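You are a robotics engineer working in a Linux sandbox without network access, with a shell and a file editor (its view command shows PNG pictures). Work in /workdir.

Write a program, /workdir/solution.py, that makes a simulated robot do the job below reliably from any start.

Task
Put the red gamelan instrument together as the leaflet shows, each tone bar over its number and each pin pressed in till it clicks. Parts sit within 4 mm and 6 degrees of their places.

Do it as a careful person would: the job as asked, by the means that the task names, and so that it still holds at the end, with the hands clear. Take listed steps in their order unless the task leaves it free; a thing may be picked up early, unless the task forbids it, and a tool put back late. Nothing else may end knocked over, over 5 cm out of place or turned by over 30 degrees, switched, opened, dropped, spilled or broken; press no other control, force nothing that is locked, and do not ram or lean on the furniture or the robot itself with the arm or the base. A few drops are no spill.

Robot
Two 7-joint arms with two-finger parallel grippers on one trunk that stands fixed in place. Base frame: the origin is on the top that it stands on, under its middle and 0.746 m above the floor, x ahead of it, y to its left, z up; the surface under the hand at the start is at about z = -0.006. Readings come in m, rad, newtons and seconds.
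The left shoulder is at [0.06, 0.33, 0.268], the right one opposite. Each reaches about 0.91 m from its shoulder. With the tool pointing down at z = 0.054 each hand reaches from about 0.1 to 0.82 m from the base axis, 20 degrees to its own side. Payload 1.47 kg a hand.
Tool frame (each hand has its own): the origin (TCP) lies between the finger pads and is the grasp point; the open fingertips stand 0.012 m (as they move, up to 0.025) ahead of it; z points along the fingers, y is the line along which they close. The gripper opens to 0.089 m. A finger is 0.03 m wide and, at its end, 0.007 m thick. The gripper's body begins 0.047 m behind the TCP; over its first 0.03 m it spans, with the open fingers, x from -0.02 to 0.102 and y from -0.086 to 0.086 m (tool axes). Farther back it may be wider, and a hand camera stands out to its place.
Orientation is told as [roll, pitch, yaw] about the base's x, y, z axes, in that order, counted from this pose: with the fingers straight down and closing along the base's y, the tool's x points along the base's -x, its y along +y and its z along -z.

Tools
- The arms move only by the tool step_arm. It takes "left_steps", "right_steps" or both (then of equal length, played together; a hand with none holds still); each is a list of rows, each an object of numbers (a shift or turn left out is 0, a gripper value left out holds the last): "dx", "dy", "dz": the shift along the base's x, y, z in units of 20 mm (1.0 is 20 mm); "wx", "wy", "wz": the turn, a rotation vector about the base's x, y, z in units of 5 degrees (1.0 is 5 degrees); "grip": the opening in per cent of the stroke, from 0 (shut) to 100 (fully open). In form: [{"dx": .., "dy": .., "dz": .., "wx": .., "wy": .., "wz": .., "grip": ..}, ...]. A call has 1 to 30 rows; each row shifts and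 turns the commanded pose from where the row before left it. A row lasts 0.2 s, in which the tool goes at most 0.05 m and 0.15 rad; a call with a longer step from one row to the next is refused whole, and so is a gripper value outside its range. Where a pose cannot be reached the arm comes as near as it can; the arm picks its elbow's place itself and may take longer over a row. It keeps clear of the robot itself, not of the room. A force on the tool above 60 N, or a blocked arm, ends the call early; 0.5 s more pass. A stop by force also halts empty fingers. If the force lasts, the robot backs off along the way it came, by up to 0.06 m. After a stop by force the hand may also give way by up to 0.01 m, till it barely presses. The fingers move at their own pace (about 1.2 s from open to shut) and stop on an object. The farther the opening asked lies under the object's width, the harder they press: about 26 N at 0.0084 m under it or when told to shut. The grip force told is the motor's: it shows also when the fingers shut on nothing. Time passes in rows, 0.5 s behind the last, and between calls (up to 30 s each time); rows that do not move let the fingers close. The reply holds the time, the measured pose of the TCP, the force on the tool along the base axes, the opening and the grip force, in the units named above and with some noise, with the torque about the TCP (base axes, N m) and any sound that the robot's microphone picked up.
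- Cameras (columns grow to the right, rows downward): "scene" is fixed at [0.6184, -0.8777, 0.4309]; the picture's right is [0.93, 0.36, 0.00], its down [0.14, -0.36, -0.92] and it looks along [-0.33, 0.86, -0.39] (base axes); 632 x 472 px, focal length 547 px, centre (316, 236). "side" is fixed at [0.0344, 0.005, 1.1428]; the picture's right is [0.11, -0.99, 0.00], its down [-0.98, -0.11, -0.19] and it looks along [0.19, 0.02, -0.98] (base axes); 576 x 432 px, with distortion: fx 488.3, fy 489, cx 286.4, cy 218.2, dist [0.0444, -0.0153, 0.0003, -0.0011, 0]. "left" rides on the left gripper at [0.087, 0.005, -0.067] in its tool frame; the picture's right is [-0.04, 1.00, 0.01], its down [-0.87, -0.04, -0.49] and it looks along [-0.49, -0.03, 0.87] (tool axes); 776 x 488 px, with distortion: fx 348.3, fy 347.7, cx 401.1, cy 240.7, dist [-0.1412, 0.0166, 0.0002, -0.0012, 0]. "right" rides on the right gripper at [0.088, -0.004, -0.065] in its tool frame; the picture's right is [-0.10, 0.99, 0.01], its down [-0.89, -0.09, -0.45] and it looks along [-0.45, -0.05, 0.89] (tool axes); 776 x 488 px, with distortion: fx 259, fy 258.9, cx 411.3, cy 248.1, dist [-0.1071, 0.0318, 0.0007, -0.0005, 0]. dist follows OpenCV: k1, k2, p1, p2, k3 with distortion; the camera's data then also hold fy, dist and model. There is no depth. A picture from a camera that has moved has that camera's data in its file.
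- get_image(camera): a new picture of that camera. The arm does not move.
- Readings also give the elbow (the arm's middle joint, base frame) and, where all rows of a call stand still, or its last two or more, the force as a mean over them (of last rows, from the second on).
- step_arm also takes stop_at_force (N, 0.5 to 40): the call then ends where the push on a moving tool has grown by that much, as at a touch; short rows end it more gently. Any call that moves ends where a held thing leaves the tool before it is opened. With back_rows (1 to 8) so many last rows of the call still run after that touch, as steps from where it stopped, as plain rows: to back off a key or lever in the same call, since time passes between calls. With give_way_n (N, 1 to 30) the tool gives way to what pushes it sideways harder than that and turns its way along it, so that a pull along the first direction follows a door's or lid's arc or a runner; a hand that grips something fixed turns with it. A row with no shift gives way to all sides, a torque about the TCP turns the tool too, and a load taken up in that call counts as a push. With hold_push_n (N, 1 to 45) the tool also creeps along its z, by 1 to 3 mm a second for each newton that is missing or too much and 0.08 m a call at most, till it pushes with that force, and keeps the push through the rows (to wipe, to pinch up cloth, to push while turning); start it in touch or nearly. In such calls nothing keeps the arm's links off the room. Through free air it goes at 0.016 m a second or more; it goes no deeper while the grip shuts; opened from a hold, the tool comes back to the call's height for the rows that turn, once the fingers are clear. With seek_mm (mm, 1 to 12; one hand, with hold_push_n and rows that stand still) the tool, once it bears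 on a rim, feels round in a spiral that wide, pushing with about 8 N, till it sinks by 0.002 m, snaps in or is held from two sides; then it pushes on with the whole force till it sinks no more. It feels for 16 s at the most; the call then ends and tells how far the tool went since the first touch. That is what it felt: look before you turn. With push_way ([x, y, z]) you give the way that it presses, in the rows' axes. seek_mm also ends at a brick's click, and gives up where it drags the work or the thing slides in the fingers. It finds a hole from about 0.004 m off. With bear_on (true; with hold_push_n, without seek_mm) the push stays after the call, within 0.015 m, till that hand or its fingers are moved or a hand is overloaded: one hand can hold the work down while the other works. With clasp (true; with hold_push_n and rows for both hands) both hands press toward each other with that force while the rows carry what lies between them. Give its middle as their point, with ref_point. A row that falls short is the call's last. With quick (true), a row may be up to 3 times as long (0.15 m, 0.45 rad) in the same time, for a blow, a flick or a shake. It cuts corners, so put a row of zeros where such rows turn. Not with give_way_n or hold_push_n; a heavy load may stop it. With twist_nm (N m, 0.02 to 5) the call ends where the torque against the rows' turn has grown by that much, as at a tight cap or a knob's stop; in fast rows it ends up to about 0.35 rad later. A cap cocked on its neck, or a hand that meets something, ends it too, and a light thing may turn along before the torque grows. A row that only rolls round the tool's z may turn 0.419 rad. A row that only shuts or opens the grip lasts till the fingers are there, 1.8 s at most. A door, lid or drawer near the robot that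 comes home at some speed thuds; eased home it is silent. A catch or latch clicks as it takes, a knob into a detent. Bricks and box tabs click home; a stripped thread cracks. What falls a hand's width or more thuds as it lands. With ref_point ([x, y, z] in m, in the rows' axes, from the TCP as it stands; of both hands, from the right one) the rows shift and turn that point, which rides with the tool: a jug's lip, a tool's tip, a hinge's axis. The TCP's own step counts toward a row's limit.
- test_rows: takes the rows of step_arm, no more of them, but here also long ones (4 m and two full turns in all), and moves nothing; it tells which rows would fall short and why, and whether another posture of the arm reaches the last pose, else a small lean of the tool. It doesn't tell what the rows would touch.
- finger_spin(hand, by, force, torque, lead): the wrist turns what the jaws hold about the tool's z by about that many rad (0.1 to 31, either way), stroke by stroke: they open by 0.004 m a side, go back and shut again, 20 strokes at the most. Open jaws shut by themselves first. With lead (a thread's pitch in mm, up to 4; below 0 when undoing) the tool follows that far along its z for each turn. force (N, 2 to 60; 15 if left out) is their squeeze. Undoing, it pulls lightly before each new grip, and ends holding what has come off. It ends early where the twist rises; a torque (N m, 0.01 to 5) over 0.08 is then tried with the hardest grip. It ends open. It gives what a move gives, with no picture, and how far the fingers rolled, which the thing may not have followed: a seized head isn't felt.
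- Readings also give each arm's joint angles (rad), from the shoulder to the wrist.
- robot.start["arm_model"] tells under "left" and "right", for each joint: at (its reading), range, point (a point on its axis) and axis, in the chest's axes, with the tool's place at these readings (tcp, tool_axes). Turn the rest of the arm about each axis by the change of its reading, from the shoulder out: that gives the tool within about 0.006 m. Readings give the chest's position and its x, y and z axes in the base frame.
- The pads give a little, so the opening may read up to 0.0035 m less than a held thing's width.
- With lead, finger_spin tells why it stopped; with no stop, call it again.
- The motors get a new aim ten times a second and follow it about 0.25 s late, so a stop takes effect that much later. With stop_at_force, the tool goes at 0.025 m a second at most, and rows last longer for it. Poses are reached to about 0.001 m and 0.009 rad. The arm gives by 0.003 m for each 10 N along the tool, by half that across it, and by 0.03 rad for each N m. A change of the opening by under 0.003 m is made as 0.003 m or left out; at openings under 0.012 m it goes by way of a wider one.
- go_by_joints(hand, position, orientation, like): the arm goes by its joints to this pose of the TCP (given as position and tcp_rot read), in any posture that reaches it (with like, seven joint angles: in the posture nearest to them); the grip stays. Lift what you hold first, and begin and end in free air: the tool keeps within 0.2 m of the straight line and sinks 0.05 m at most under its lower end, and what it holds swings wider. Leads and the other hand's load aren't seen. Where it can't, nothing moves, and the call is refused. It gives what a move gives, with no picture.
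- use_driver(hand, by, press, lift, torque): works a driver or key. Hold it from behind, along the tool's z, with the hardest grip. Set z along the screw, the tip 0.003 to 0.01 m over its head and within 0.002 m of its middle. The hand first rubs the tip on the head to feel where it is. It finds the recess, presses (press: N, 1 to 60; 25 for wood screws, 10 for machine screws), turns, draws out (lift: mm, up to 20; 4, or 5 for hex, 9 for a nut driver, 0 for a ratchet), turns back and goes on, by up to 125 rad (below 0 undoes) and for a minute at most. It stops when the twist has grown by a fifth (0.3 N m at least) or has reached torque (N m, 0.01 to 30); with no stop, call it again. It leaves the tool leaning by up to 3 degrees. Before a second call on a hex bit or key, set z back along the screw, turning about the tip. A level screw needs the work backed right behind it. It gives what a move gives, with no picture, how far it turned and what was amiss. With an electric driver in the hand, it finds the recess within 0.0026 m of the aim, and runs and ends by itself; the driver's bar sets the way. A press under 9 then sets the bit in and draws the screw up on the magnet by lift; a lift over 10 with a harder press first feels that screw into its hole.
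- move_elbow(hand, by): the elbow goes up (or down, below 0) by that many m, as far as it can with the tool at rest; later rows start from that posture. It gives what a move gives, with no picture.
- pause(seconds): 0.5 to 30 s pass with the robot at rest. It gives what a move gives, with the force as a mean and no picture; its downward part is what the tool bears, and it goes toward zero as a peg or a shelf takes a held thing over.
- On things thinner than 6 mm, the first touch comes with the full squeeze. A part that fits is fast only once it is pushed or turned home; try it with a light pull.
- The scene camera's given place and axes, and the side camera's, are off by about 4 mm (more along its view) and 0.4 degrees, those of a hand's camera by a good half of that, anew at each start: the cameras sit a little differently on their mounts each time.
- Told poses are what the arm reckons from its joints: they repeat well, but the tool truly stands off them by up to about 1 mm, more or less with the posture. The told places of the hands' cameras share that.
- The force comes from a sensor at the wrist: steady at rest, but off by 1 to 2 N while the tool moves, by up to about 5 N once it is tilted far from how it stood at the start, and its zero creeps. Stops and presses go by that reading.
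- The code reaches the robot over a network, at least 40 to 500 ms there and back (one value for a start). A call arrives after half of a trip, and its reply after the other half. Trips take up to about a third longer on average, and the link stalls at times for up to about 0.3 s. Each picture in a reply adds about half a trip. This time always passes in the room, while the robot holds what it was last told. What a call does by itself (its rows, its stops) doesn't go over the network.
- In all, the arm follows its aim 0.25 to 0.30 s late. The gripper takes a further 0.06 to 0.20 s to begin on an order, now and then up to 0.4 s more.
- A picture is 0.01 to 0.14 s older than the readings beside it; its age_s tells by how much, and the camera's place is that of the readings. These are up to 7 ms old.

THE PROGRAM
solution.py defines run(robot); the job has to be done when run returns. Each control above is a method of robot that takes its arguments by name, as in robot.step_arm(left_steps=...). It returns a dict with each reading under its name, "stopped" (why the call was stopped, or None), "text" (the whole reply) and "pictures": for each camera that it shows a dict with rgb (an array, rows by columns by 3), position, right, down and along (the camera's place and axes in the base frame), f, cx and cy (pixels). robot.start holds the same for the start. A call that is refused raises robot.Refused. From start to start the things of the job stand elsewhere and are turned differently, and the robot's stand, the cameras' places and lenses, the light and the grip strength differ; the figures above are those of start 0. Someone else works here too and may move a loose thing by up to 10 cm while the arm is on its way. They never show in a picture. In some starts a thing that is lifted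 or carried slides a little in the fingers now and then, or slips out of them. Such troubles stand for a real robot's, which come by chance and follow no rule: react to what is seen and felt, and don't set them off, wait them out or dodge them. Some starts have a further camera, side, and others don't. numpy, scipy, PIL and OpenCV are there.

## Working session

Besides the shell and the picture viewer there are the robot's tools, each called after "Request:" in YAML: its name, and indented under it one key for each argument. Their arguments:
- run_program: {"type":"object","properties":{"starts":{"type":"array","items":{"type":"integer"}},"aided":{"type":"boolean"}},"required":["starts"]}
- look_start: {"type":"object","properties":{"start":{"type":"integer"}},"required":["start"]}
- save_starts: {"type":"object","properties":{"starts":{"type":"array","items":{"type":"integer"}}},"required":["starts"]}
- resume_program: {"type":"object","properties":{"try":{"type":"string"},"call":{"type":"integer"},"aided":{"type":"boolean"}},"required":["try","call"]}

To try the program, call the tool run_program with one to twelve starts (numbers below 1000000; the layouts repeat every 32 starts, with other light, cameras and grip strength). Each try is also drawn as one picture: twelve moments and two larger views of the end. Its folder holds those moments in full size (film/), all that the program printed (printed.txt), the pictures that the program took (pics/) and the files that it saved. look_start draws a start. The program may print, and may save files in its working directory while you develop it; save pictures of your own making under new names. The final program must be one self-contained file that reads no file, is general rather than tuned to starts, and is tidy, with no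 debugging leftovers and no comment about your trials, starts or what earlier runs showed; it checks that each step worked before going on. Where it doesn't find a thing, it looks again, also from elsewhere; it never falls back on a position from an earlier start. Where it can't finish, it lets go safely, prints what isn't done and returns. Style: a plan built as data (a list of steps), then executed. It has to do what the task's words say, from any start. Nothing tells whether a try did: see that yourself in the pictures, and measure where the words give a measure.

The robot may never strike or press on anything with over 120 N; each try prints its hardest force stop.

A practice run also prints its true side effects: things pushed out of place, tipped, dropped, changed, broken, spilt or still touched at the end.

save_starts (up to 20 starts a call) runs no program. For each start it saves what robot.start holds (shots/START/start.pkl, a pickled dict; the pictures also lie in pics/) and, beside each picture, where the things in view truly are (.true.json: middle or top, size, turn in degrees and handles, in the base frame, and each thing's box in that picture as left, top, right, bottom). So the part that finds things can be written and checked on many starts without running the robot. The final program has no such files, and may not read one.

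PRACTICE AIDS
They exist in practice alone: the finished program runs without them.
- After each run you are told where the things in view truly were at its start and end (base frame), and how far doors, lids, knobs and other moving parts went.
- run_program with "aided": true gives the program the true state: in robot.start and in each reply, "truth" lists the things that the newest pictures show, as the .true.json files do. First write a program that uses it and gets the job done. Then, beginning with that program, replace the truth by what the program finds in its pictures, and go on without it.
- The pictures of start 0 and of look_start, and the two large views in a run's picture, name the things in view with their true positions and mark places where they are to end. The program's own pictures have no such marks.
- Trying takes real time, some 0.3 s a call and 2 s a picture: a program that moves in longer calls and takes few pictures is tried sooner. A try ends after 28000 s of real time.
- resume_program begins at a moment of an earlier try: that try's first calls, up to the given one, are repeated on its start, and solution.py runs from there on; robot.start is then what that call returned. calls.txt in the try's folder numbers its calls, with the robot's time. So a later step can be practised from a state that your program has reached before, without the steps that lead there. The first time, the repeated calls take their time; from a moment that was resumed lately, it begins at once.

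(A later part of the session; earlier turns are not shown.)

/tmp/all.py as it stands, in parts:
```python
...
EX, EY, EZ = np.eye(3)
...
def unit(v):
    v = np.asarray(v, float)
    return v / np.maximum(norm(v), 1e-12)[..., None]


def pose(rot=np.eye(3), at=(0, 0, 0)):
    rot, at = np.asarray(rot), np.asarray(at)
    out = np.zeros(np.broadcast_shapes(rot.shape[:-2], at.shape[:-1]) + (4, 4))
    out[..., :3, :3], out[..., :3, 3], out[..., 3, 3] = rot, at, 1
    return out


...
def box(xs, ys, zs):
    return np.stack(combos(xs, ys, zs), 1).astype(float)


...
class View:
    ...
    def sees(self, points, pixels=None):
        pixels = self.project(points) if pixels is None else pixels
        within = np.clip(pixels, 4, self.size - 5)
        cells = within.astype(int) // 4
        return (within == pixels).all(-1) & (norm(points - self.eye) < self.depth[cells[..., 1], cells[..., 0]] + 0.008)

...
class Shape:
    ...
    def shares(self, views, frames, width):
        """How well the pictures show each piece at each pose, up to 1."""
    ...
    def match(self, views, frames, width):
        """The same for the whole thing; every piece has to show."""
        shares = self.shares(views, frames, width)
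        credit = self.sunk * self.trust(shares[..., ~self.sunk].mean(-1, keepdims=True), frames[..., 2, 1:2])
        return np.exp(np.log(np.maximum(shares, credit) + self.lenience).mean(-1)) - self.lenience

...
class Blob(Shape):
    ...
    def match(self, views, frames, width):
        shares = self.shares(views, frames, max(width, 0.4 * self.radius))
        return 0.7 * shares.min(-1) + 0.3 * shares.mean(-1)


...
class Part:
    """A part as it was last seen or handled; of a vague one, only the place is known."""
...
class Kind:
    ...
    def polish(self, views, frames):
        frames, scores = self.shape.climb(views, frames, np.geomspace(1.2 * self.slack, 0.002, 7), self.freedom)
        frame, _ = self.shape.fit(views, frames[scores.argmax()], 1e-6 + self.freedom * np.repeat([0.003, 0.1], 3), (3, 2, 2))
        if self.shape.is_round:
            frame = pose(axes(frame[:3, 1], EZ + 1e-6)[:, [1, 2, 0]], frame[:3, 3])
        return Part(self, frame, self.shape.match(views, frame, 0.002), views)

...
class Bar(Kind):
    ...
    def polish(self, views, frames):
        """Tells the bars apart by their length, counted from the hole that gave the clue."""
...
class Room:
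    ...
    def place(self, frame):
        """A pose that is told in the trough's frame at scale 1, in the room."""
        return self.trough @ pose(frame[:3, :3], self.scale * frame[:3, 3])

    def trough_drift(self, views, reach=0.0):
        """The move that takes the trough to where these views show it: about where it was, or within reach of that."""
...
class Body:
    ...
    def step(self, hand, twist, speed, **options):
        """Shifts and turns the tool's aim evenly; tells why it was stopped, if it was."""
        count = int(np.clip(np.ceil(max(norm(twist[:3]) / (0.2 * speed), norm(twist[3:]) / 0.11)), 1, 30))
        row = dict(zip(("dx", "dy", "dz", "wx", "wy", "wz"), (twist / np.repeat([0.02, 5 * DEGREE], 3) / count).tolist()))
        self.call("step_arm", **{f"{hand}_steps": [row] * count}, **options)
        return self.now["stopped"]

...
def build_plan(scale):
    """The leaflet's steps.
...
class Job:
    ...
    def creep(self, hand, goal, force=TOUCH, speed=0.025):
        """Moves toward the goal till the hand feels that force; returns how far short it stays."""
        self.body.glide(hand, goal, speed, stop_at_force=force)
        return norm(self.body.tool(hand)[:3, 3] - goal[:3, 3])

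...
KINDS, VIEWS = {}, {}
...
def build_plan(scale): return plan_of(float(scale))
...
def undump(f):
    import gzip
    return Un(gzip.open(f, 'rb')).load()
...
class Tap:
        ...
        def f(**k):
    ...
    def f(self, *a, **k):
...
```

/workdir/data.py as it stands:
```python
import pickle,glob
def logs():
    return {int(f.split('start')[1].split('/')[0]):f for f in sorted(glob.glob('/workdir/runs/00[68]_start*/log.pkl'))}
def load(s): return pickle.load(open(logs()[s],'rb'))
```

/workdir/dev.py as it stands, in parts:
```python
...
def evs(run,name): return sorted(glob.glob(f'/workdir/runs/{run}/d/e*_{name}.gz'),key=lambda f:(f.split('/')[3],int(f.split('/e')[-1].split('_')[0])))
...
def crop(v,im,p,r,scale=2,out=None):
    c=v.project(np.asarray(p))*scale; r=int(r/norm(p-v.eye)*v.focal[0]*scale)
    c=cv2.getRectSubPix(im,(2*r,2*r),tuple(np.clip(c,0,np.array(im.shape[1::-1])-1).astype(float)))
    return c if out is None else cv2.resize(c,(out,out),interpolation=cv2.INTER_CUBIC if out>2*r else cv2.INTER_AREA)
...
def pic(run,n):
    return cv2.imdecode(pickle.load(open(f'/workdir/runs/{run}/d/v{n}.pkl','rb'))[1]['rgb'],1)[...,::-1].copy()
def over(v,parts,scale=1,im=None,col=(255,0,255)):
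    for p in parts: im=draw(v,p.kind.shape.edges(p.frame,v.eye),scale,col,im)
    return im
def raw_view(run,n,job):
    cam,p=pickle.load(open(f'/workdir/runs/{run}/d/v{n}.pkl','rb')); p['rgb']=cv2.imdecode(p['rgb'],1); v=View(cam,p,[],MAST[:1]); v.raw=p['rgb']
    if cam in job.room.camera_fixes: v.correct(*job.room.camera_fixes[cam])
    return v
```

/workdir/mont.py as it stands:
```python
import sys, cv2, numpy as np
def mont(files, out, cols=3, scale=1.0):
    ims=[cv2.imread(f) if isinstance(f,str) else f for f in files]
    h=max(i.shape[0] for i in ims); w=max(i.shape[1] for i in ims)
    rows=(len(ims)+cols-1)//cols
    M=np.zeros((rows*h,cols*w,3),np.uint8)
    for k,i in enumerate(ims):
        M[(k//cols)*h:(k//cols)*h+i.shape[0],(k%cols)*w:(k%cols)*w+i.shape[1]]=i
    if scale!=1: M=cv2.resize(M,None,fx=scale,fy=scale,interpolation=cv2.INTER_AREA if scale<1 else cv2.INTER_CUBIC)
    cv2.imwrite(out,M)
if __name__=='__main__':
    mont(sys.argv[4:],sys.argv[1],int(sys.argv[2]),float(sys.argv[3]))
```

View /workdir/runs/027_start81/film.png

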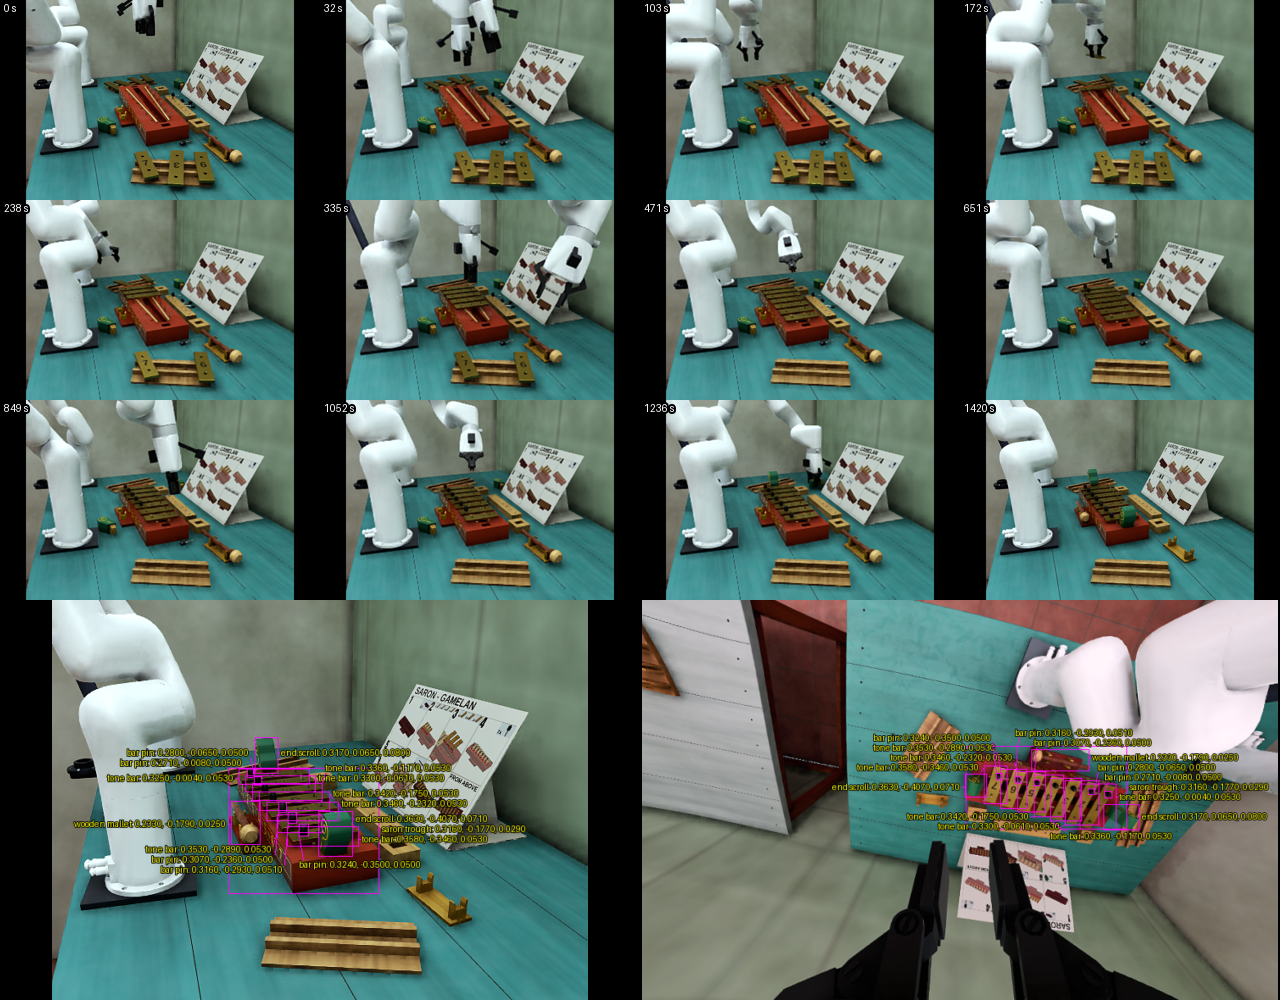

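```bash
cd /workdir && ls runs/027_start81/ runs/027_start81/film | tr '\n' ' '; cat > exp/sc81.py <<'EOF'
from dev import *
r='027_start81'; c=undump(evs(r,'sits')[-1]); job=c['job']; plan=build_plan(job.room.scale); st=plan[14]; P=Part(st.kind,job.room.place(st.seat)); print(P.centre, Part(st.kind,job.room.place(plan[15].seat)).centre)
ims=[]
for n in sorted(int(f.split('/v')[-1][:-4]) for f in glob.glob(f'runs/{r}/d/v*.pkl')):
    if n<608: continue
    v=raw_view(r,n,job)
    if v.sees(P.points).mean()>0.6:
        im=crop(v,over(v,[P],3),P.centre,0.07,3,200); cv2.putText(im,str(n),(2,12),0,0.4,(0,255,255)); ims.append(im)
mont(ims[:24],'v/a.png',6)
EOF
./py exp/sc81.py; n=$(grep -n 'insert e126' runs/027_start81/log.txt | head -1 | cut -d: -f1); sed -n "$n,\$p" runs/027_start81/log.txt | cut -c1-130 | sed 's/stop_at_f/f/' | head -70
```

```text
runs/027_start81/: calls.txt d film film.png joints.txt log.txt pics printed.txt solution.py texts.txt  runs/027_start81/film: 00_0s.png 01_32s.png 02_103s.png 03_172s.png 04_238s.png 05_335s.png 06_471s.png 07_651s.png 08_849s.png 09_1052s.png 10_1236s.png 11_1420s.png [0.317 0.056 0.071] [ 0.363 -0.407  0.071]
[692 1341s] >> insert e126 right lay the mallet in its cradles
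[693 1344s]    . r go  p [ 234.3 -187.4  178.7] F [ 0.1  0.1 -0.8] w 13.5
[694 1348s]    . r st [   0.1    0.1 -103.3] f=6.0 p [ 234.4 -187.3   75.9] F [ 0.4 -0.1 -1. ] w 13.5
[695 1348s] trough_drift   -> [ 0.1 -0.5 -0.   0.   0.   0. ] (0.0s)
[696 1351s]    . r st [ -0.   -0.  -13.5] f=4.0 p [ 234.8 -187.3   63.4] F [ 0.4 -0.1 -0.9] w 13.5
[697 1353s]    . r st [ -0.4  -0.  -14. ] f=4.0 p [ 234.2 -187.1   49. ] F [ 0.2  0.  -0.7] w 13.5
[698 1354s]    . r st [0 0 0] p [ 234.1 -187.2   48.9] F [ 0.3  0.  -0.3] w 23.1
[699 1356s]    . r st [-0.2  0.1 35. ] f=20 p [ 234.  -187.5   84. ] F [ 0.1 -0.2 -0.4] w 23.1
[700 1358s]    . r st [ 0.   0.  90.3] p [ 233.9 -187.2  175.1] F [ 0.7 -0.2  0.1] w 23.1
[701 1360s]    . r go  p [ 238.9 -136.7  232.7] F [ 0.2 -0.3 -0.7] w 23.1
[703 1362s]    . r st [-90.4  -5.5 -32.1] p [ 148.2 -142.1  201. ] F [ 0.1 -0.2 -0.5] w 23.1
[705 1364s]    . r st [-37.8  -7.7 -10.2] p [ 110.5 -150.9  191.1] F [ 0.2 -0.1  0. ] w 23.1
[706 1364s] trough_drift  0 -> [ 3.9 -0.8 -0.   0.   0.   0.1] (0.0s)
[706 1364s] follow_trough   -> [ 3.9 -0.8 -0.   0.   0.   0.1] (0.0s)
[706 1364s] trough_drift   -> [ 0.1 -0.  -0.   0.   0.   0. ] (0.0s)
[706 1364s] sits e127 lay the mallet in its cradles -> False (0.1s)
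[706 1364s] !! carry_out e122 the mallet is not seen in its place
[706 1364s] >> carry_out e128 lay the mallet in its cradles
[707 1367s]    . r go  p [ 251.7 -132.6  238.7] F [ 0.4  0.  -0.4] w 23.1
[709 1370s]    . r st [-104.   -10.6  -37.7] p [ 148.6 -143.6  201.2] F [ 0.3 -0.1 -0.3] w 23.1
[711 1372s]    . r st [-37.9  -5.   -9.7] p [ 110.8 -148.6  191.9] F [ 0.  -0.1 -0.3] w 23.1
[712 1372s] trough_drift  0 -> [-0.   0.  -0.   0.   0.   0.1] (0.0s)
[712 1372s] follow_trough   -> [-0. -0.  0.  0.  0. -0.] (0.0s)
[712 1372s] trough_drift   -> [-0.   0.  -0.   0.   0.   0.1] (0.1s)
[712 1372s] sits e129 lay the mallet in its cradles -> False (0.1s)
[713 1374s]    . r go  p [ 251.4 -126.4  243.6] F [ 0.1 -0.1 -1. ] w 23.1
[715 1376s]    . r st [-96.5 -14.7 -35.5] p [ 155.1 -140.4  208.6] F [ 0.  -0.4 -0.4] w 23.1
[717 1378s]    . r st [-53.2  -2.5 -13. ] p [ 101.1 -143.4  195.3] F [ 0.  -0.1 -0.3] w 23.1
[718 1378s] take_stock e130 mallet 0.07 -> <mallet [ 232.1 -173.9   25.7] 0.51> (0.4s)
[718 1378s] choose e131 <mallet [ 232.1 -173.9   25.7] 0.51> -> Way(2.8 right use 0 c 0.5 w 13 o 25) (0.6s)
[718 1378s] >> pick_up e132 <mallet [ 232.1 -173.9   25.7] 0.51> Way(2.8 right use 0 c 0.5 w 13 o 25)
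[719 1381s]    . r go  p [ 234.  -187.6  174.8] F [ 0.1 -0.2 -0.6] w 23.1
[720 1382s]    . r st [0 0 0] p [ 233.8 -187.7  174.6] F [ 0.  -0.2 -0.6] w 23.1
[721 1386s]    . r st [ -0.5   0.2 -78.8] f=6.0 p [ 233.6 -187.6   96.3] F [ 0.5 -0.1 -0.5] w 23.1
[723 1389s]    . r st [ -0.3   0.1 -50.5] f=4.0 p [ 233.6 -187.7   45.4] F [ 0.4 -0.2 -0.1] w 23.1
[724 1390s]    . r st [0 0 0] p [ 233.5 -187.7   45.3] F [ 0.9 -0.1 -0.3] w 13.5
[725 1392s]    . r st [ 0.  0. 30.] f=40 p [ 233.3 -187.8   75. ] F [ 0.2  0.  -1. ] w 13.5
[726 1394s]    . r st [  0.    0.  103.3] p [ 232.9 -187.9  178.4] F [ 0.3  0.  -0.9] w 13.5
[726 1394s] >> insert e133 right lay the mallet in its cradles
[727 1395s]    . r go  p [ 234.3 -191.8  177.9] F [ 0.5 -0.3 -0.9] w 13.5
[728 1400s]    . r st [  -0.2   -0.1 -100.4] f=6.0 p [ 233.7 -192.3   77.6] F [ 0.1  0.3 -1.1] w 13.5
[730 1402s]    . r st [  0.4   0.4 -13.1] f=4.0 p [ 234.6 -191.4   64.4] F [ 0.3 -0.1 -0.9] w 13.5
[731 1404s]    . r st [ -0.5  -0.5 -12.9] f=4.0 p [ 234.5 -192.2   50.8] F [ 0.4 -0.1 -0.5] w 13.5
[732 1405s]    . r st [0 0 0] p [ 234.5 -192.2   50.8] F [ 0.3 -0.1 -0.3] w 23.7
[733 1407s]    . r st [ 0.2 -0.1 35. ] f=20 p [ 234.1 -191.9   86. ] F [ 0.2 -0.1 -0.7] w 23.7
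[734 1408s]    . r st [ 0.   0.  88.3] p [ 234.2 -191.7  174.1] F [ 0.5  0.  -0.7] w 23.7
[735 1411s]    . r go  p [ 259.2 -121.4  219.8] F [ 0.4 -0.2 -0.4] w 23.7
[737 1414s]    . r st [-81.4  -5.8 -19.1] p [ 178.6 -126.5  200.6] F [ 0.3 -0.2 -0.4] w 23.7
[739 1416s]    . r st [-52.9  -4.9  -4.1] p [ 125.2 -132.2  196.3] F [ 0.3 -0.1 -0.4] w 23.7
[740 1416s] trough_drift  0 -> [ 0.2  0.2 -0.   0.   0.  -0. ] (0.0s)
[740 1416s] follow_trough   -> [-0. -0.  0.  0.  0. -0.] (0.0s)
[740 1416s] trough_drift   -> [ 0.2  0.2 -0.   0.   0.  -0. ] (0.0s)
[740 1416s] sits e134 lay the mallet in its cradles -> True (0.1s)
[741 1417s]    . l go  p [272.7 387.1 559.7] F [ 0.8 -0.9 -0.6] w 27.9
[742 1420s]    . r go  p [ 215.2 -485.3  560.5] F [ 0.2  0.  -0.6] w 23.7
```

View /workdir/v/a.png

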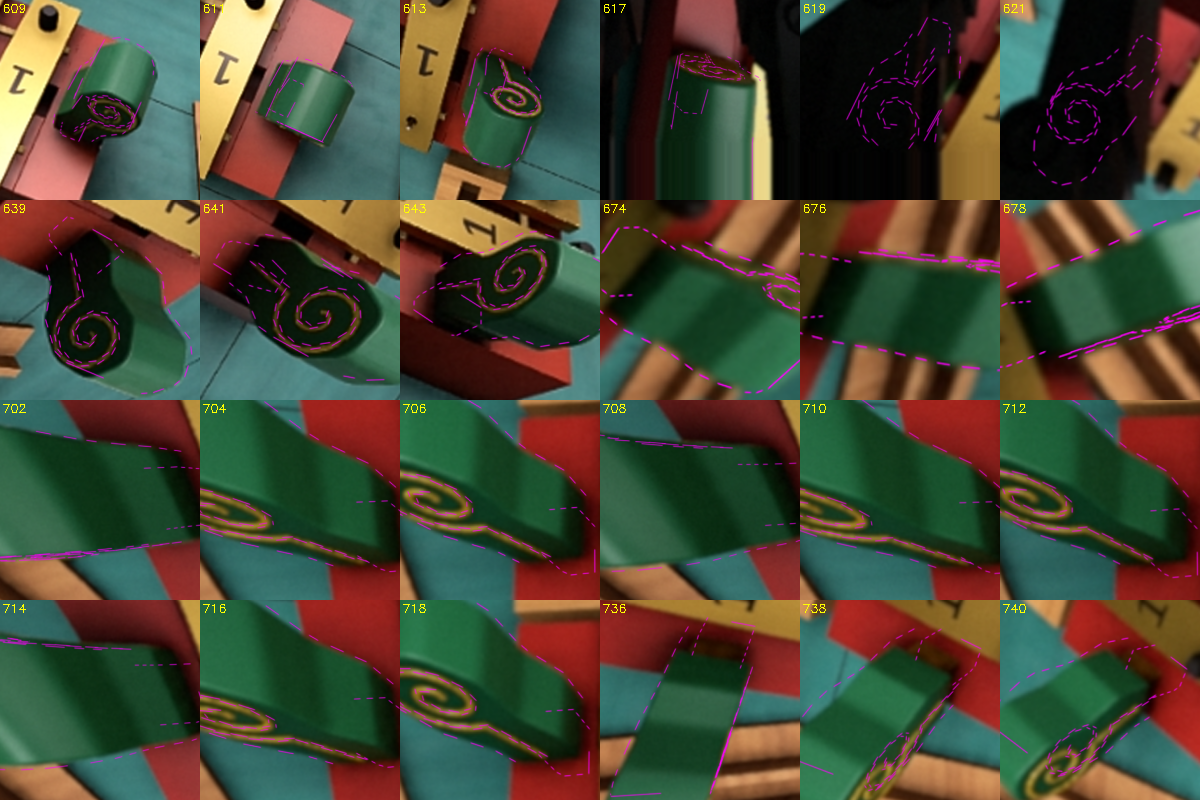

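```bash
cd /workdir && tail -12 runs/027_start81/joints.txt | cut -c1-200; tail -3 runs/027_start81/texts.txt | cut -c1-200; cat > exp/sc81b.py <<'EOF'
from dev import *
r='027_start81'
mont([cv2.resize(pic(r,n),None,fx=0.62,fy=0.62,interpolation=cv2.INTER_AREA) for n in (718,722,729,736)],'v/a.png',2)
EOF
./py exp/sc81b.py
```

```text
673 right -0.264 -0.476 0.01 2.653 0.014 0.972 1.215 -0.985 -0.964 0.0 2.592 0.409 1.527 1.981 -0.981 -0.967 -0.003 2.592 0.407 1.525 1.983 0.136 0.072 2.2
679 right -0.595 0.693 0.548 1.18 -0.175 2.094 3.074 -0.204 0.84 0.0 0.911 -0.157 1.88 2.891 -0.213 0.834 0.014 0.92 -0.164 1.878 2.896 0.604 0.035 2.4
685 right -0.447 -0.216 -0.068 2.269 0.195 0.984 2.452 -0.35 0.231 0.0 1.888 -0.098 1.173 1.067 -0.346 0.234 -0.005 1.881 -0.094 1.18 1.066 0.451 0.015 4.0
693 right -0.33 0.204 -0.033 1.92 -0.091 1.169 1.051 0.684 -0.896 0.0 2.88 0.003 1.156 2.158 0.639 -0.894 0.042 2.878 0.038 1.157 2.124 0.149 0.015 2.2
701 right 0.639 -0.899 0.051 2.892 0.038 1.143 2.128 0.945 -0.557 0.0 2.512 -0.137 1.393 0.862 0.915 -0.552 0.024 2.51 -0.126 1.391 0.848 0.236 0.072 2.7
707 right 1.187 -0.998 0.737 2.859 -0.038 1.365 1.555 0.902 -0.462 0.0 2.424 -0.122 1.437 0.794 0.834 -0.466 0.058 2.426 -0.099 1.433 0.77 0.263 0.078 3.5
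713 right 1.155 -0.96 0.744 2.834 -0.045 1.372 1.541 0.927 -0.445 0.0 2.397 -0.128 1.454 0.816 0.948 -0.442 -0.019 2.393 -0.134 1.459 0.826 0.268 0.083 2.7
719 right 1.199 -0.894 0.752 2.8 -0.089 1.389 1.639 0.689 -0.894 0.0 2.892 -0.0 1.143 2.168 0.644 -0.887 0.035 2.887 0.035 1.147 2.135 0.148 0.017 3.2
727 right 0.641 -0.899 0.042 2.882 0.038 1.161 2.131 0.669 -0.905 0.0 2.885 0.003 1.166 2.14 0.634 -0.908 0.033 2.887 0.031 1.164 2.119 0.147 0.015 1.0
735 right 0.613 -0.906 0.052 2.897 0.049 1.148 2.094 0.865 -0.287 0.0 2.332 -0.066 1.471 1.815 0.855 -0.286 0.007 2.33 -0.065 1.473 1.812 0.308 0.058 2.8
741 left -0.26 -0.506 0.0 1.482 -0.002 2.164 1.3 -0.262 -0.505 0.0 1.478 0.0 2.168 1.3 -0.26 -0.508 0.0 1.482 -0.002 2.164 1.3 0.144 0.045 1.5
742 right 1.086 -0.806 0.588 2.758 -0.098 1.347 2.527 -0.785 -0.504 0.0 1.478 -0.0 2.168 2.0 -0.787 -0.504 0.0 1.475 0.002 2.169 1.998 0.144 0.083 3.0
chest position: [0.0001, -0.0, 0.2681]
chest axes: [[1.0, 0.0, 0.0], [0.0, 1.0, 0.0], [0.0, 0.0, 1.0]]
stopped in row 9 (right hand): the force on the tool changed by as much as was asked; the commanded pose now lies on the row's line, as far along as the tool got
```

View /workdir/v/a.png

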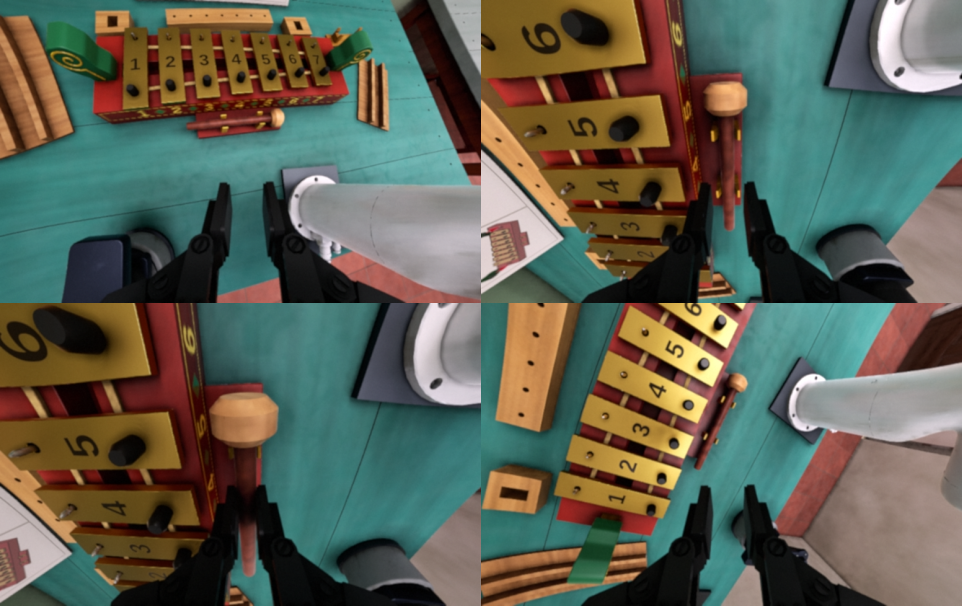

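```bash
cd /workdir && sed -n 40,61p src/50_room.py; sed -n 112,136p src/50_room.py; n=$(grep -n 'carry_out.*pin of tone bar 5' runs/027_start83/log.txt | head -1 | cut -d: -f1); sed -n "$n,\$p" runs/027_start83/log.txt | cut -c1-130 | sed 's/stop_at_f/f/' | awk '/>> insert/{p=1} p' | head -64
```

```text
    @property
    def ceiling(self):
        """Nothing on the table but the leaflet reaches this high."""
        return self.table_z + 0.135 * self.scale

    @property
    def seated(self):
        return [Part(step.kind, self.place(step.seat)) for step in self.fitted.values()]

    @property
    def fixtures(self):
        return [self.leaflet] + [Solid(carry(self.trough, self.scale * corners)) for corners in trough_boxes()]

    @property
    def screens(self):
        """The solids that hide things from the cameras, once these are calibrated."""
        tops = [Solid(np.concatenate([part.corners, part.corners + 0.003 * EZ])) for part in self.seated]
        return self.fixtures[:2] + tops if self.camera_fixes else []

    def gap(self, balls):
        return (np.minimum(-self.space.distance(balls[..., :3]), self.leaflet.distance(balls[..., :3])) - balls[..., 3]).min(-1)

    def place(self, frame):
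        """A pose that is told in the trough's frame at scale 1, in the room."""
        return self.trough @ pose(frame[:3, :3], self.scale * frame[:3, 3])

    def trough_drift(self, views, reach=0.0):
        """The move that takes the trough to where these views show it: about where it was, or within reach of that."""
        frame = known = self.trough @ pose(self.scale * np.eye(3))
        if reach:
            near = np.arange(-reach, reach, 0.02)
            frame = locate(TROUGH_TOP, views, frame @ level_poses(near, near, 0, range(-30, 31, 6)), 0.02)
            frame, _ = trace(TROUGH, views, frame, (0.01, 0.01, 1e-5, 0.03, 1e-5), WIDE[2:])
        seen, share = trace(TROUGH, views, frame, (0.002, 0.002, 1e-5, 0.005, 1e-5), (8, 5, 3, 2))
        if share < 0.32:
            raise Setback("the trough is not where it was")
        return seen @ inv(known)

    def follow_trough(self, views, reach=0.0):
        """Takes over the trough's place from several views, if it has moved by more than they may err."""
        moved = self.trough_drift(views, reach) @ self.trough
        if norm(carry(moved - self.trough, TROUGH.middles)).max() > 0.0015:
            self.trough = moved


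def clutter_heights(views, cells, table_z, levels, part):
    """How high wood or brass may stand on each cell: up to where some view looks past both it and the part."""
[526 1108s] >> insert e105 right press in the pin of tone bar 5
[527 1111s]    . l go  p [271.7 387.6 560.2] F [-0.9  0.3 -0.4] w 14.8
[528 1115s]    . r go  p [ 226.4 -287.9  192.9] F [ 1.2  0.6 -0.4] w 14.1
[529 1118s]    . r st [  0.5   0.3 -60.7] f=6.0 p [ 227.1 -287.6  132.3] F [ 1.1  0.7 -0.3] w 14.1
[530 1118s] trough_drift   -> [ 0.3 -0.  -0.   0.   0.  -0.1] (0.0s)
[530 1118s] seen_near   -> [-0.1  1.3 -0.1  0.   0.  -0.5] (0.1s)
[531 1121s]    . r st [  1.1   0.3 -13.1] f=4.0 p [ 228.3 -287.2  119. ] F [ 1.3  0.6 -0.3] w 14.1
[532 1123s]    . r st [ -0.1  -0.1 -12.8] f=4.0 p [ 228.1 -287.1  106.7] F [ 1.2  0.8 -0.3] w 14.1
[533 1124s]    . r st [-1.2 -0.5 -1.5] f=4.0 p [ 227.3 -287.6  104.7] F [ 1.2  0.9 -0.3] w 14.1
[534 1126s]    . r st [  0.    0.  -25.3] f=8 p [ 227.2 -287.    95. ] F [ 2.4  1.1 -3. ] w 14.1 TOUCH
[535 1128s]    . r st [0 0 0] p [ 227.3 -287.1   95.9] F [ 1.1  0.6 -0.5] w 23.6
[536 1130s]    . r st [ 8.7  2.  33.9] f=20 p [ 235.7 -285.   129.2] F [ 1.2  0.7 -0.4] w 23.6
[536 1130s] >> press  right press in the pin of tone bar 5
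[537 1132s]    . r st [0 0 0] p [ 235.8 -285.   129.2] F [ 1.1  0.6 -0.4] w 0.0
[538 1133s]    . r st [-3.8 -1.4 -8.9] f=6.0 p [ 231.8 -286.4  120.7] F [ 1.4  0.4 -0.2] w 0.0
[539 1136s]    . r st [  0.2  -0.  -32.4] f=3 p [ 232.6 -286.4  105.8] F [ 1.2  0.6 -0.3] w 0.0 TOUCH
[540 1138s]    . r st [-0.2  0.1 -3. ] p [ 232.8 -286.2  104.2] F [1.6 0.7 2.9] w 0.0
[541 1139s]    . r st [-0.2 -0.  -3. ] p [ 232.9 -286.2  101.3] F [2.2 0.9 4.3] w 0.0
[542 1140s]    . r st [-0.1  0.1 -3. ] p [ 234.  -286.2  100.9] F [2.8 1.1 8.3] w 0.0
[543 1141s]    . r st [-0.9  0.1 -3. ] p [ 234.  -285.1  100.7] F [ 1.1  0.9 16.2] w 0.0
[544 1142s]    . r st [-1.4 -0.9 -3. ] p [ 234.3 -284.9  100.5] F [ 1.3  1.2 22.5] w 0.0
[545 1144s]    . r st [-1.7 -1.  -3. ] p [ 234.5 -285.6  100.3] F [ 2.5  4.4 26.1] w 0.0
[546 1145s]    . r st [-1.5  0.6 -3. ] p [ 234.5 -285.6  100. ] F [ 1.7  1.6 33.7] w 0.0
[547 1147s]    . r st [-1.7 -0.3 -3. ] p [ 234.6 -284.7   99.9] F [ 3.8  1.8 39.7] w 0.0
[548 1148s]    . r st [-1.2 -1.  -3. ] p [ 235.1 -284.7   99.6] F [ 1.3  4.7 47.7] w 0.0
[549 1150s]    . r st [-2.4 -0.2 -3. ] p [ 234.9 -284.7   99.4] F [ 5.3  2.6 50.3] w 0.0
[550 1151s]    . r st [11.3  2.6 42. ] p [ 231.1 -286.4  117.9] F [ 0.9  0.6 -0.5] w 0.0 heard: snap
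[550 1151s] !! press  the pin did not click home
[550 1151s] !! carry_out e96 the pin did not click home
[551 1152s]    . r st [ 0.  0. 49.] p [ 230.9 -286.5  167.2] F [ 1.2  0.6 -0.2] w 0.0
[551 1152s] >> carry_out e106 press in the pin of tone bar 5
[552 1156s]    . r go  p [ 285.8 -277.7  242.2] F [ 1.1  0.6 -0.3] w 0.0
[554 1158s]    . r st [-11.2 -58.  -20.4] p [ 274.4 -336.   221.4] F [ 1.2  1.  -0.3] w 0.0
[556 1160s]    . r st [  8.3 -70.5 -14.9] p [ 283.6 -406.7  206.6] F [ 1.   0.7 -0.5] w 0.0
[557 1160s] trough_drift  0 -> [-0.1  0.3  0.   0.   0.   0. ] (0.0s)
[557 1160s] follow_trough   -> [-0.  0.  0.  0.  0.  0.] (0.0s)
[557 1160s] trough_drift   -> [-0.1  0.3  0.   0.   0.   0. ] (0.0s)
[557 1160s] sits e107 press in the pin of tone bar 5 -> True (0.1s)
[558 1166s]    . r go  p [ 225.6 -284.7  195.4] F [ 1.1  0.1 -0.3] w 0.0
[558 1166s] >> press  right press in the pin of tone bar 5
[559 1170s]    . r st [ -2.8   9.6 -76.8] f=6.0 p [ 221.8 -275.1  118.9] F [ 1.2  0.2 -0.2] w 0.0
[560 1175s]    . r st [  1.    0.  -32.3] f=3 p [ 222.6 -274.5   93.6] F [1.3 0.5 0.3] w 0.0 TOUCH
[561 1176s]    . r st [ 0.6 -0.4 -3. ] p [ 223.4 -274.7   93.2] F [-0.2  0.5  7.5] w 0.0
[562 1177s]    . r st [-0.6 -0.2 -3. ] p [ 223.3 -273.7   92.8] F [ 0.9  0.  12.4] w 0.0
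[563 1179s]    . r st [-0.2 -1.2 -3. ] p [ 223.7 -273.    92.2] F [-0.1  0.9 20.3] w 0.0
[564 1180s]    . r st [-0.9 -1.6 -3. ] p [ 224.1 -272.7   92. ] F [ 0.1  2.7 27.7] w 0.0
[565 1181s]    . r st [-1.2 -1.3 -3. ] p [ 223.8 -272.3   91.8] F [ 0.   2.9 33. ] w 0.0
[566 1183s]    . r st [-0.9 -1.6 -3. ] p [ 223.7 -271.9   91.6] F [-0.2  4.9 39.7] w 0.0
[567 1184s]    . r st [-0.9 -1.4 -3. ] p [ 224.3 -271.7   91.9] F [-0.2  4.5 48.6] w 0.0
[568 1186s]    . r st [-1.4 -1.7 -3. ] p [ 224.  -271.9   91.8] F [ 1.4  3.2 55.8] w 0.0
[569 1188s]    . r st [ 5.5  9.5 36. ] p [ 221.4 -275.3  105.7] F [ 1.2  0.3 -0.5] w 0.0
[569 1188s] !! press  the pin did not click home
[569 1188s] !! carry_out e106 the pin did not click home
[570 1189s]    . r st [ 0.   0.  61.2] p [ 221.4 -275.2  166.6] F [ 1.2  0.  -0.5] w 0.0
[570 1189s] >> carry_out e108 press in the pin of tone bar 5
[571 1192s]    . r go  p [ 296.3 -277.   241.4] F [ 1.1  0.4 -0.4] w 0.0
[573 1194s]    . r st [-33.2 -58.4 -18. ] p [ 262.9 -335.6  223.3] F [ 1.2  0.7 -0.4] w 0.0
[575 1196s]    . r st [ 23.1 -71.6 -17. ] p [ 287.  -407.4  206.3] F [ 1.2  0.6 -0.6] w 0.0
[576 1196s] trough_drift  0 -> [-0.   0.3  0.   0.   0.  -0. ] (0.0s)
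[576 1196s] follow_trough   -> [-0.  0.  0.  0.  0.  0.] (0.1s)
[576 1196s] trough_drift   -> [-0.   0.3  0.   0.   0.  -0. ] (0.1s)
[576 1196s] sits e109 press in the pin of tone bar 5 -> False (0.1s)
[577 1200s]    . r go  p [ 291.2 -269.5  250.8] F [ 1.2  0.1 -0.4] w 0.0
[579 1202s]    . r st [ 17.7 -71.9 -27.9] p [ 308.7 -342.1  223. ] F [ 1.   0.5 -0.5] w 0.0
```

```bash
cd /workdir && cat > exp/kn.py <<'EOF'
from dev import *
ims=[]
for f in evs('027_start83','sits'):
    c=undump(f); step,views=c['args']; room=c['job'].room
    if not step.pinned: continue
    seat=room.trough_drift(views)@room.place(step.seat); K=step.kind.knob
    k=K.polish(views,pose(at=seat[:3,3]+box([0],[0],(0,0.007,0.014)))); print(f.split('/')[-1],round(float(k.score),2),(k.frame-seat)[:3,3]*1e3,K.shape.match(views,pose(at=seat[:3,3]),0.002).round(2),K.shape.shares(views,k.frame,0.002).round(1),views[0].camera)
    if len(ims)<6: ims+=[crop(v,over(v,[k],4),seat[:3,3],0.035,4,200) for v in views]
mont(ims,'v/a.png',6)
EOF
./py exp/kn.py; grep -n "PIN_ENGAGED" src/30_trough.py; grep -n "sits e.*pin of" runs/02[3-7]_start*/log.txt | grep -v 027_start83 | cut -c1-120
```

```text
e107_sits.gz 0.56 [-1.237  0.016 -0.506] 0.4 [0.5 0.4 0.4 0.6 0.6 0.5 0.7 0.8] right
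e109_sits.gz 0.48 [-0.91  -0.71  -1.996] 0.38 [0.4 0.5 0.5 0.6 0.5 0.5 0.5 0.3] right
e124_sits.gz 0.55 [ 0.37   0.035 -2.941] 0.62 [0.5 0.6 0.6 0.5 0.4 0.5 0.6 0.6] right
e126_sits.gz 0.52 [-1.001 -0.595 -2.75 ] 0.49 [0.5 0.5 0.5 0.4 0.7 0.4 0.5 0.6] right
e128_sits.gz 0.55 [-1.084  0.227 -1.975] 0.42 [0.5 0.5 0.4 0.6 0.7 0.5 0.6 0.6] right
e130_sits.gz 0.47 [-0.969  0.488 -3.153] 0.44 [0.5 0.5 0.4 0.6 0.4 0.5 0.5 0.4] right
e144_sits.gz 0.49 [-0.191  0.146 -2.862] 0.62 [0.5 0.5 0.4 0.6 0.6 0.5 0.5 0.3] right
e150_sits.gz 0.62 [ 0.014 -0.139  2.829] 0.56 [0.9 0.7 0.5 0.6 0.4 0.5 0.7 0.8] right
e152_sits.gz 0.61 [0.229 0.292 2.89 ] 0.59 [0.8 0.7 0.5 0.6 0.5 0.4 0.7 0.8] right
e154_sits.gz 0.65 [0.242 0.454 2.562] 0.59 [0.8 0.7 0.6 0.6 0.5 0.6 0.7 0.7] right
e156_sits.gz 0.5 [-0.65   0.669 -2.343] 0.47 [0.5 0.5 0.4 0.5 0.4 0.5 0.5 0.6] right
6:TROUGH_HALF, TROUGH_HEIGHT, MORTISE_X, PIN_ENGAGED = (0.245, 0.075), 0.0555, 0.222, 0.0135
```

View /workdir/v/a.png

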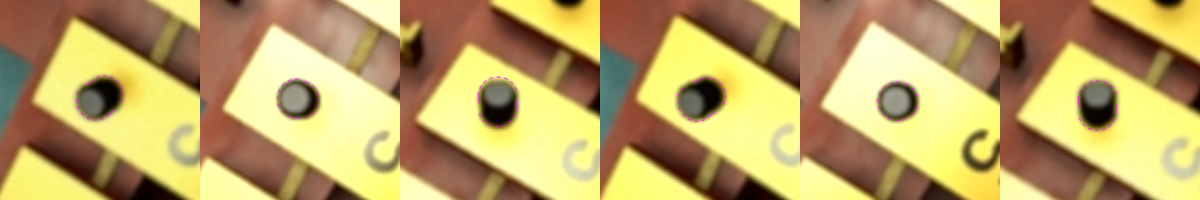

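```bash
cd /workdir && cat > exp/kn2.py <<'EOF'
from dev import *
for r in sys.argv[1].split(','):
  full,empty=[],[]
  for f in evs(r,'take_stock')+evs(r,'sits'):
    VIEWS.clear(); c=undump(f); views=c['args'][1]; room=c['job'].room
    if len(views)!=3 or len(room.fitted)<7: continue
    for step in build_plan(room.scale)[7:14]:
        seat=room.place(step.seat); d=np.array([v.eye-seat[:3,3] for v in views])
        if not all(v.sees(seat[:3,3]+0.012*EZ) for v in views) or unit(d)[:,2].min()<0.68 or len(full)+len(empty)>40: continue
        fitted=step.task in room.fitted
        if step.task in c['job'].begun and not fitted: continue
        keep=[v.depth for v in views]
        for v in views: v.depth=v.depth+0.03
        k=step.kind.knob.polish(views,pose(at=seat[:3,3]+box([0],[0],(0,0.007,0.014))))
        for v,k_ in zip(views,keep): v.depth=k_
        (full if fitted else empty).append(float(k.score))
  print(r,'full',len(full),np.sort(full)[:5].round(2),'empty',len(empty),np.sort(empty)[::-1][:5].round(2))
EOF
(./py exp/kn2.py 027_start83,027_start78,027_start79,027_start81,026_start64,026_start66,026_start67 > /tmp/o1 2>&1 &); ./py exp/kn2.py 027_start82,027_start96,027_start99,027_start106,026_start70,026_start73,026_start77; while pgrep -f kn2.py >/dev/null; do sleep 2; done; cat /tmp/o1
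```

```text
027_start82 full 14 [0.37 0.4  0.48 0.56 0.62] empty 3 [0.09 0.04 0.01]
027_start96 full 12 [0.82 0.88 0.88 0.9  0.91] empty 5 [0.03 0.03 0.03 0.03 0.02]
027_start99 full 11 [0.68 0.68 0.72 0.73 0.8 ] empty 2 [0.05 0.04]
027_start106 full 12 [0.47 0.53 0.65 0.65 0.69] empty 2 [0.03 0.03]
026_start70 full 13 [0.42 0.45 0.47 0.49 0.5 ] empty 0 []
026_start73 full 35 [0.82 0.82 0.84 0.88 0.89] empty 0 []
026_start77 full 22 [0.48 0.52 0.6  0.85 0.86] empty 3 [0.06 0.06 0.05]
027_start83 full 22 [0.38 0.42 0.44 0.45 0.46] empty 19 [0.03 0.02 0.02 0.02 0.02]
027_start78 full 8 [0.54 0.74 0.76 0.86 0.91] empty 2 [0.06 0.06]
027_start79 full 12 [0.51 0.59 0.62 0.77 0.93] empty 1 [0.05]
027_start81 full 30 [0.26 0.31 0.38 0.41 0.42] empty 0 []
026_start64 full 27 [0.57 0.79 0.85 0.85 0.88] empty 14 [0.09 0.05 0.05 0.05 0.05]
026_start66 full 11 [0.76 0.79 0.79 0.8  0.9 ] empty 0 []
026_start67 full 0 [] empty 3 [0.05 0.05 0.05]
```

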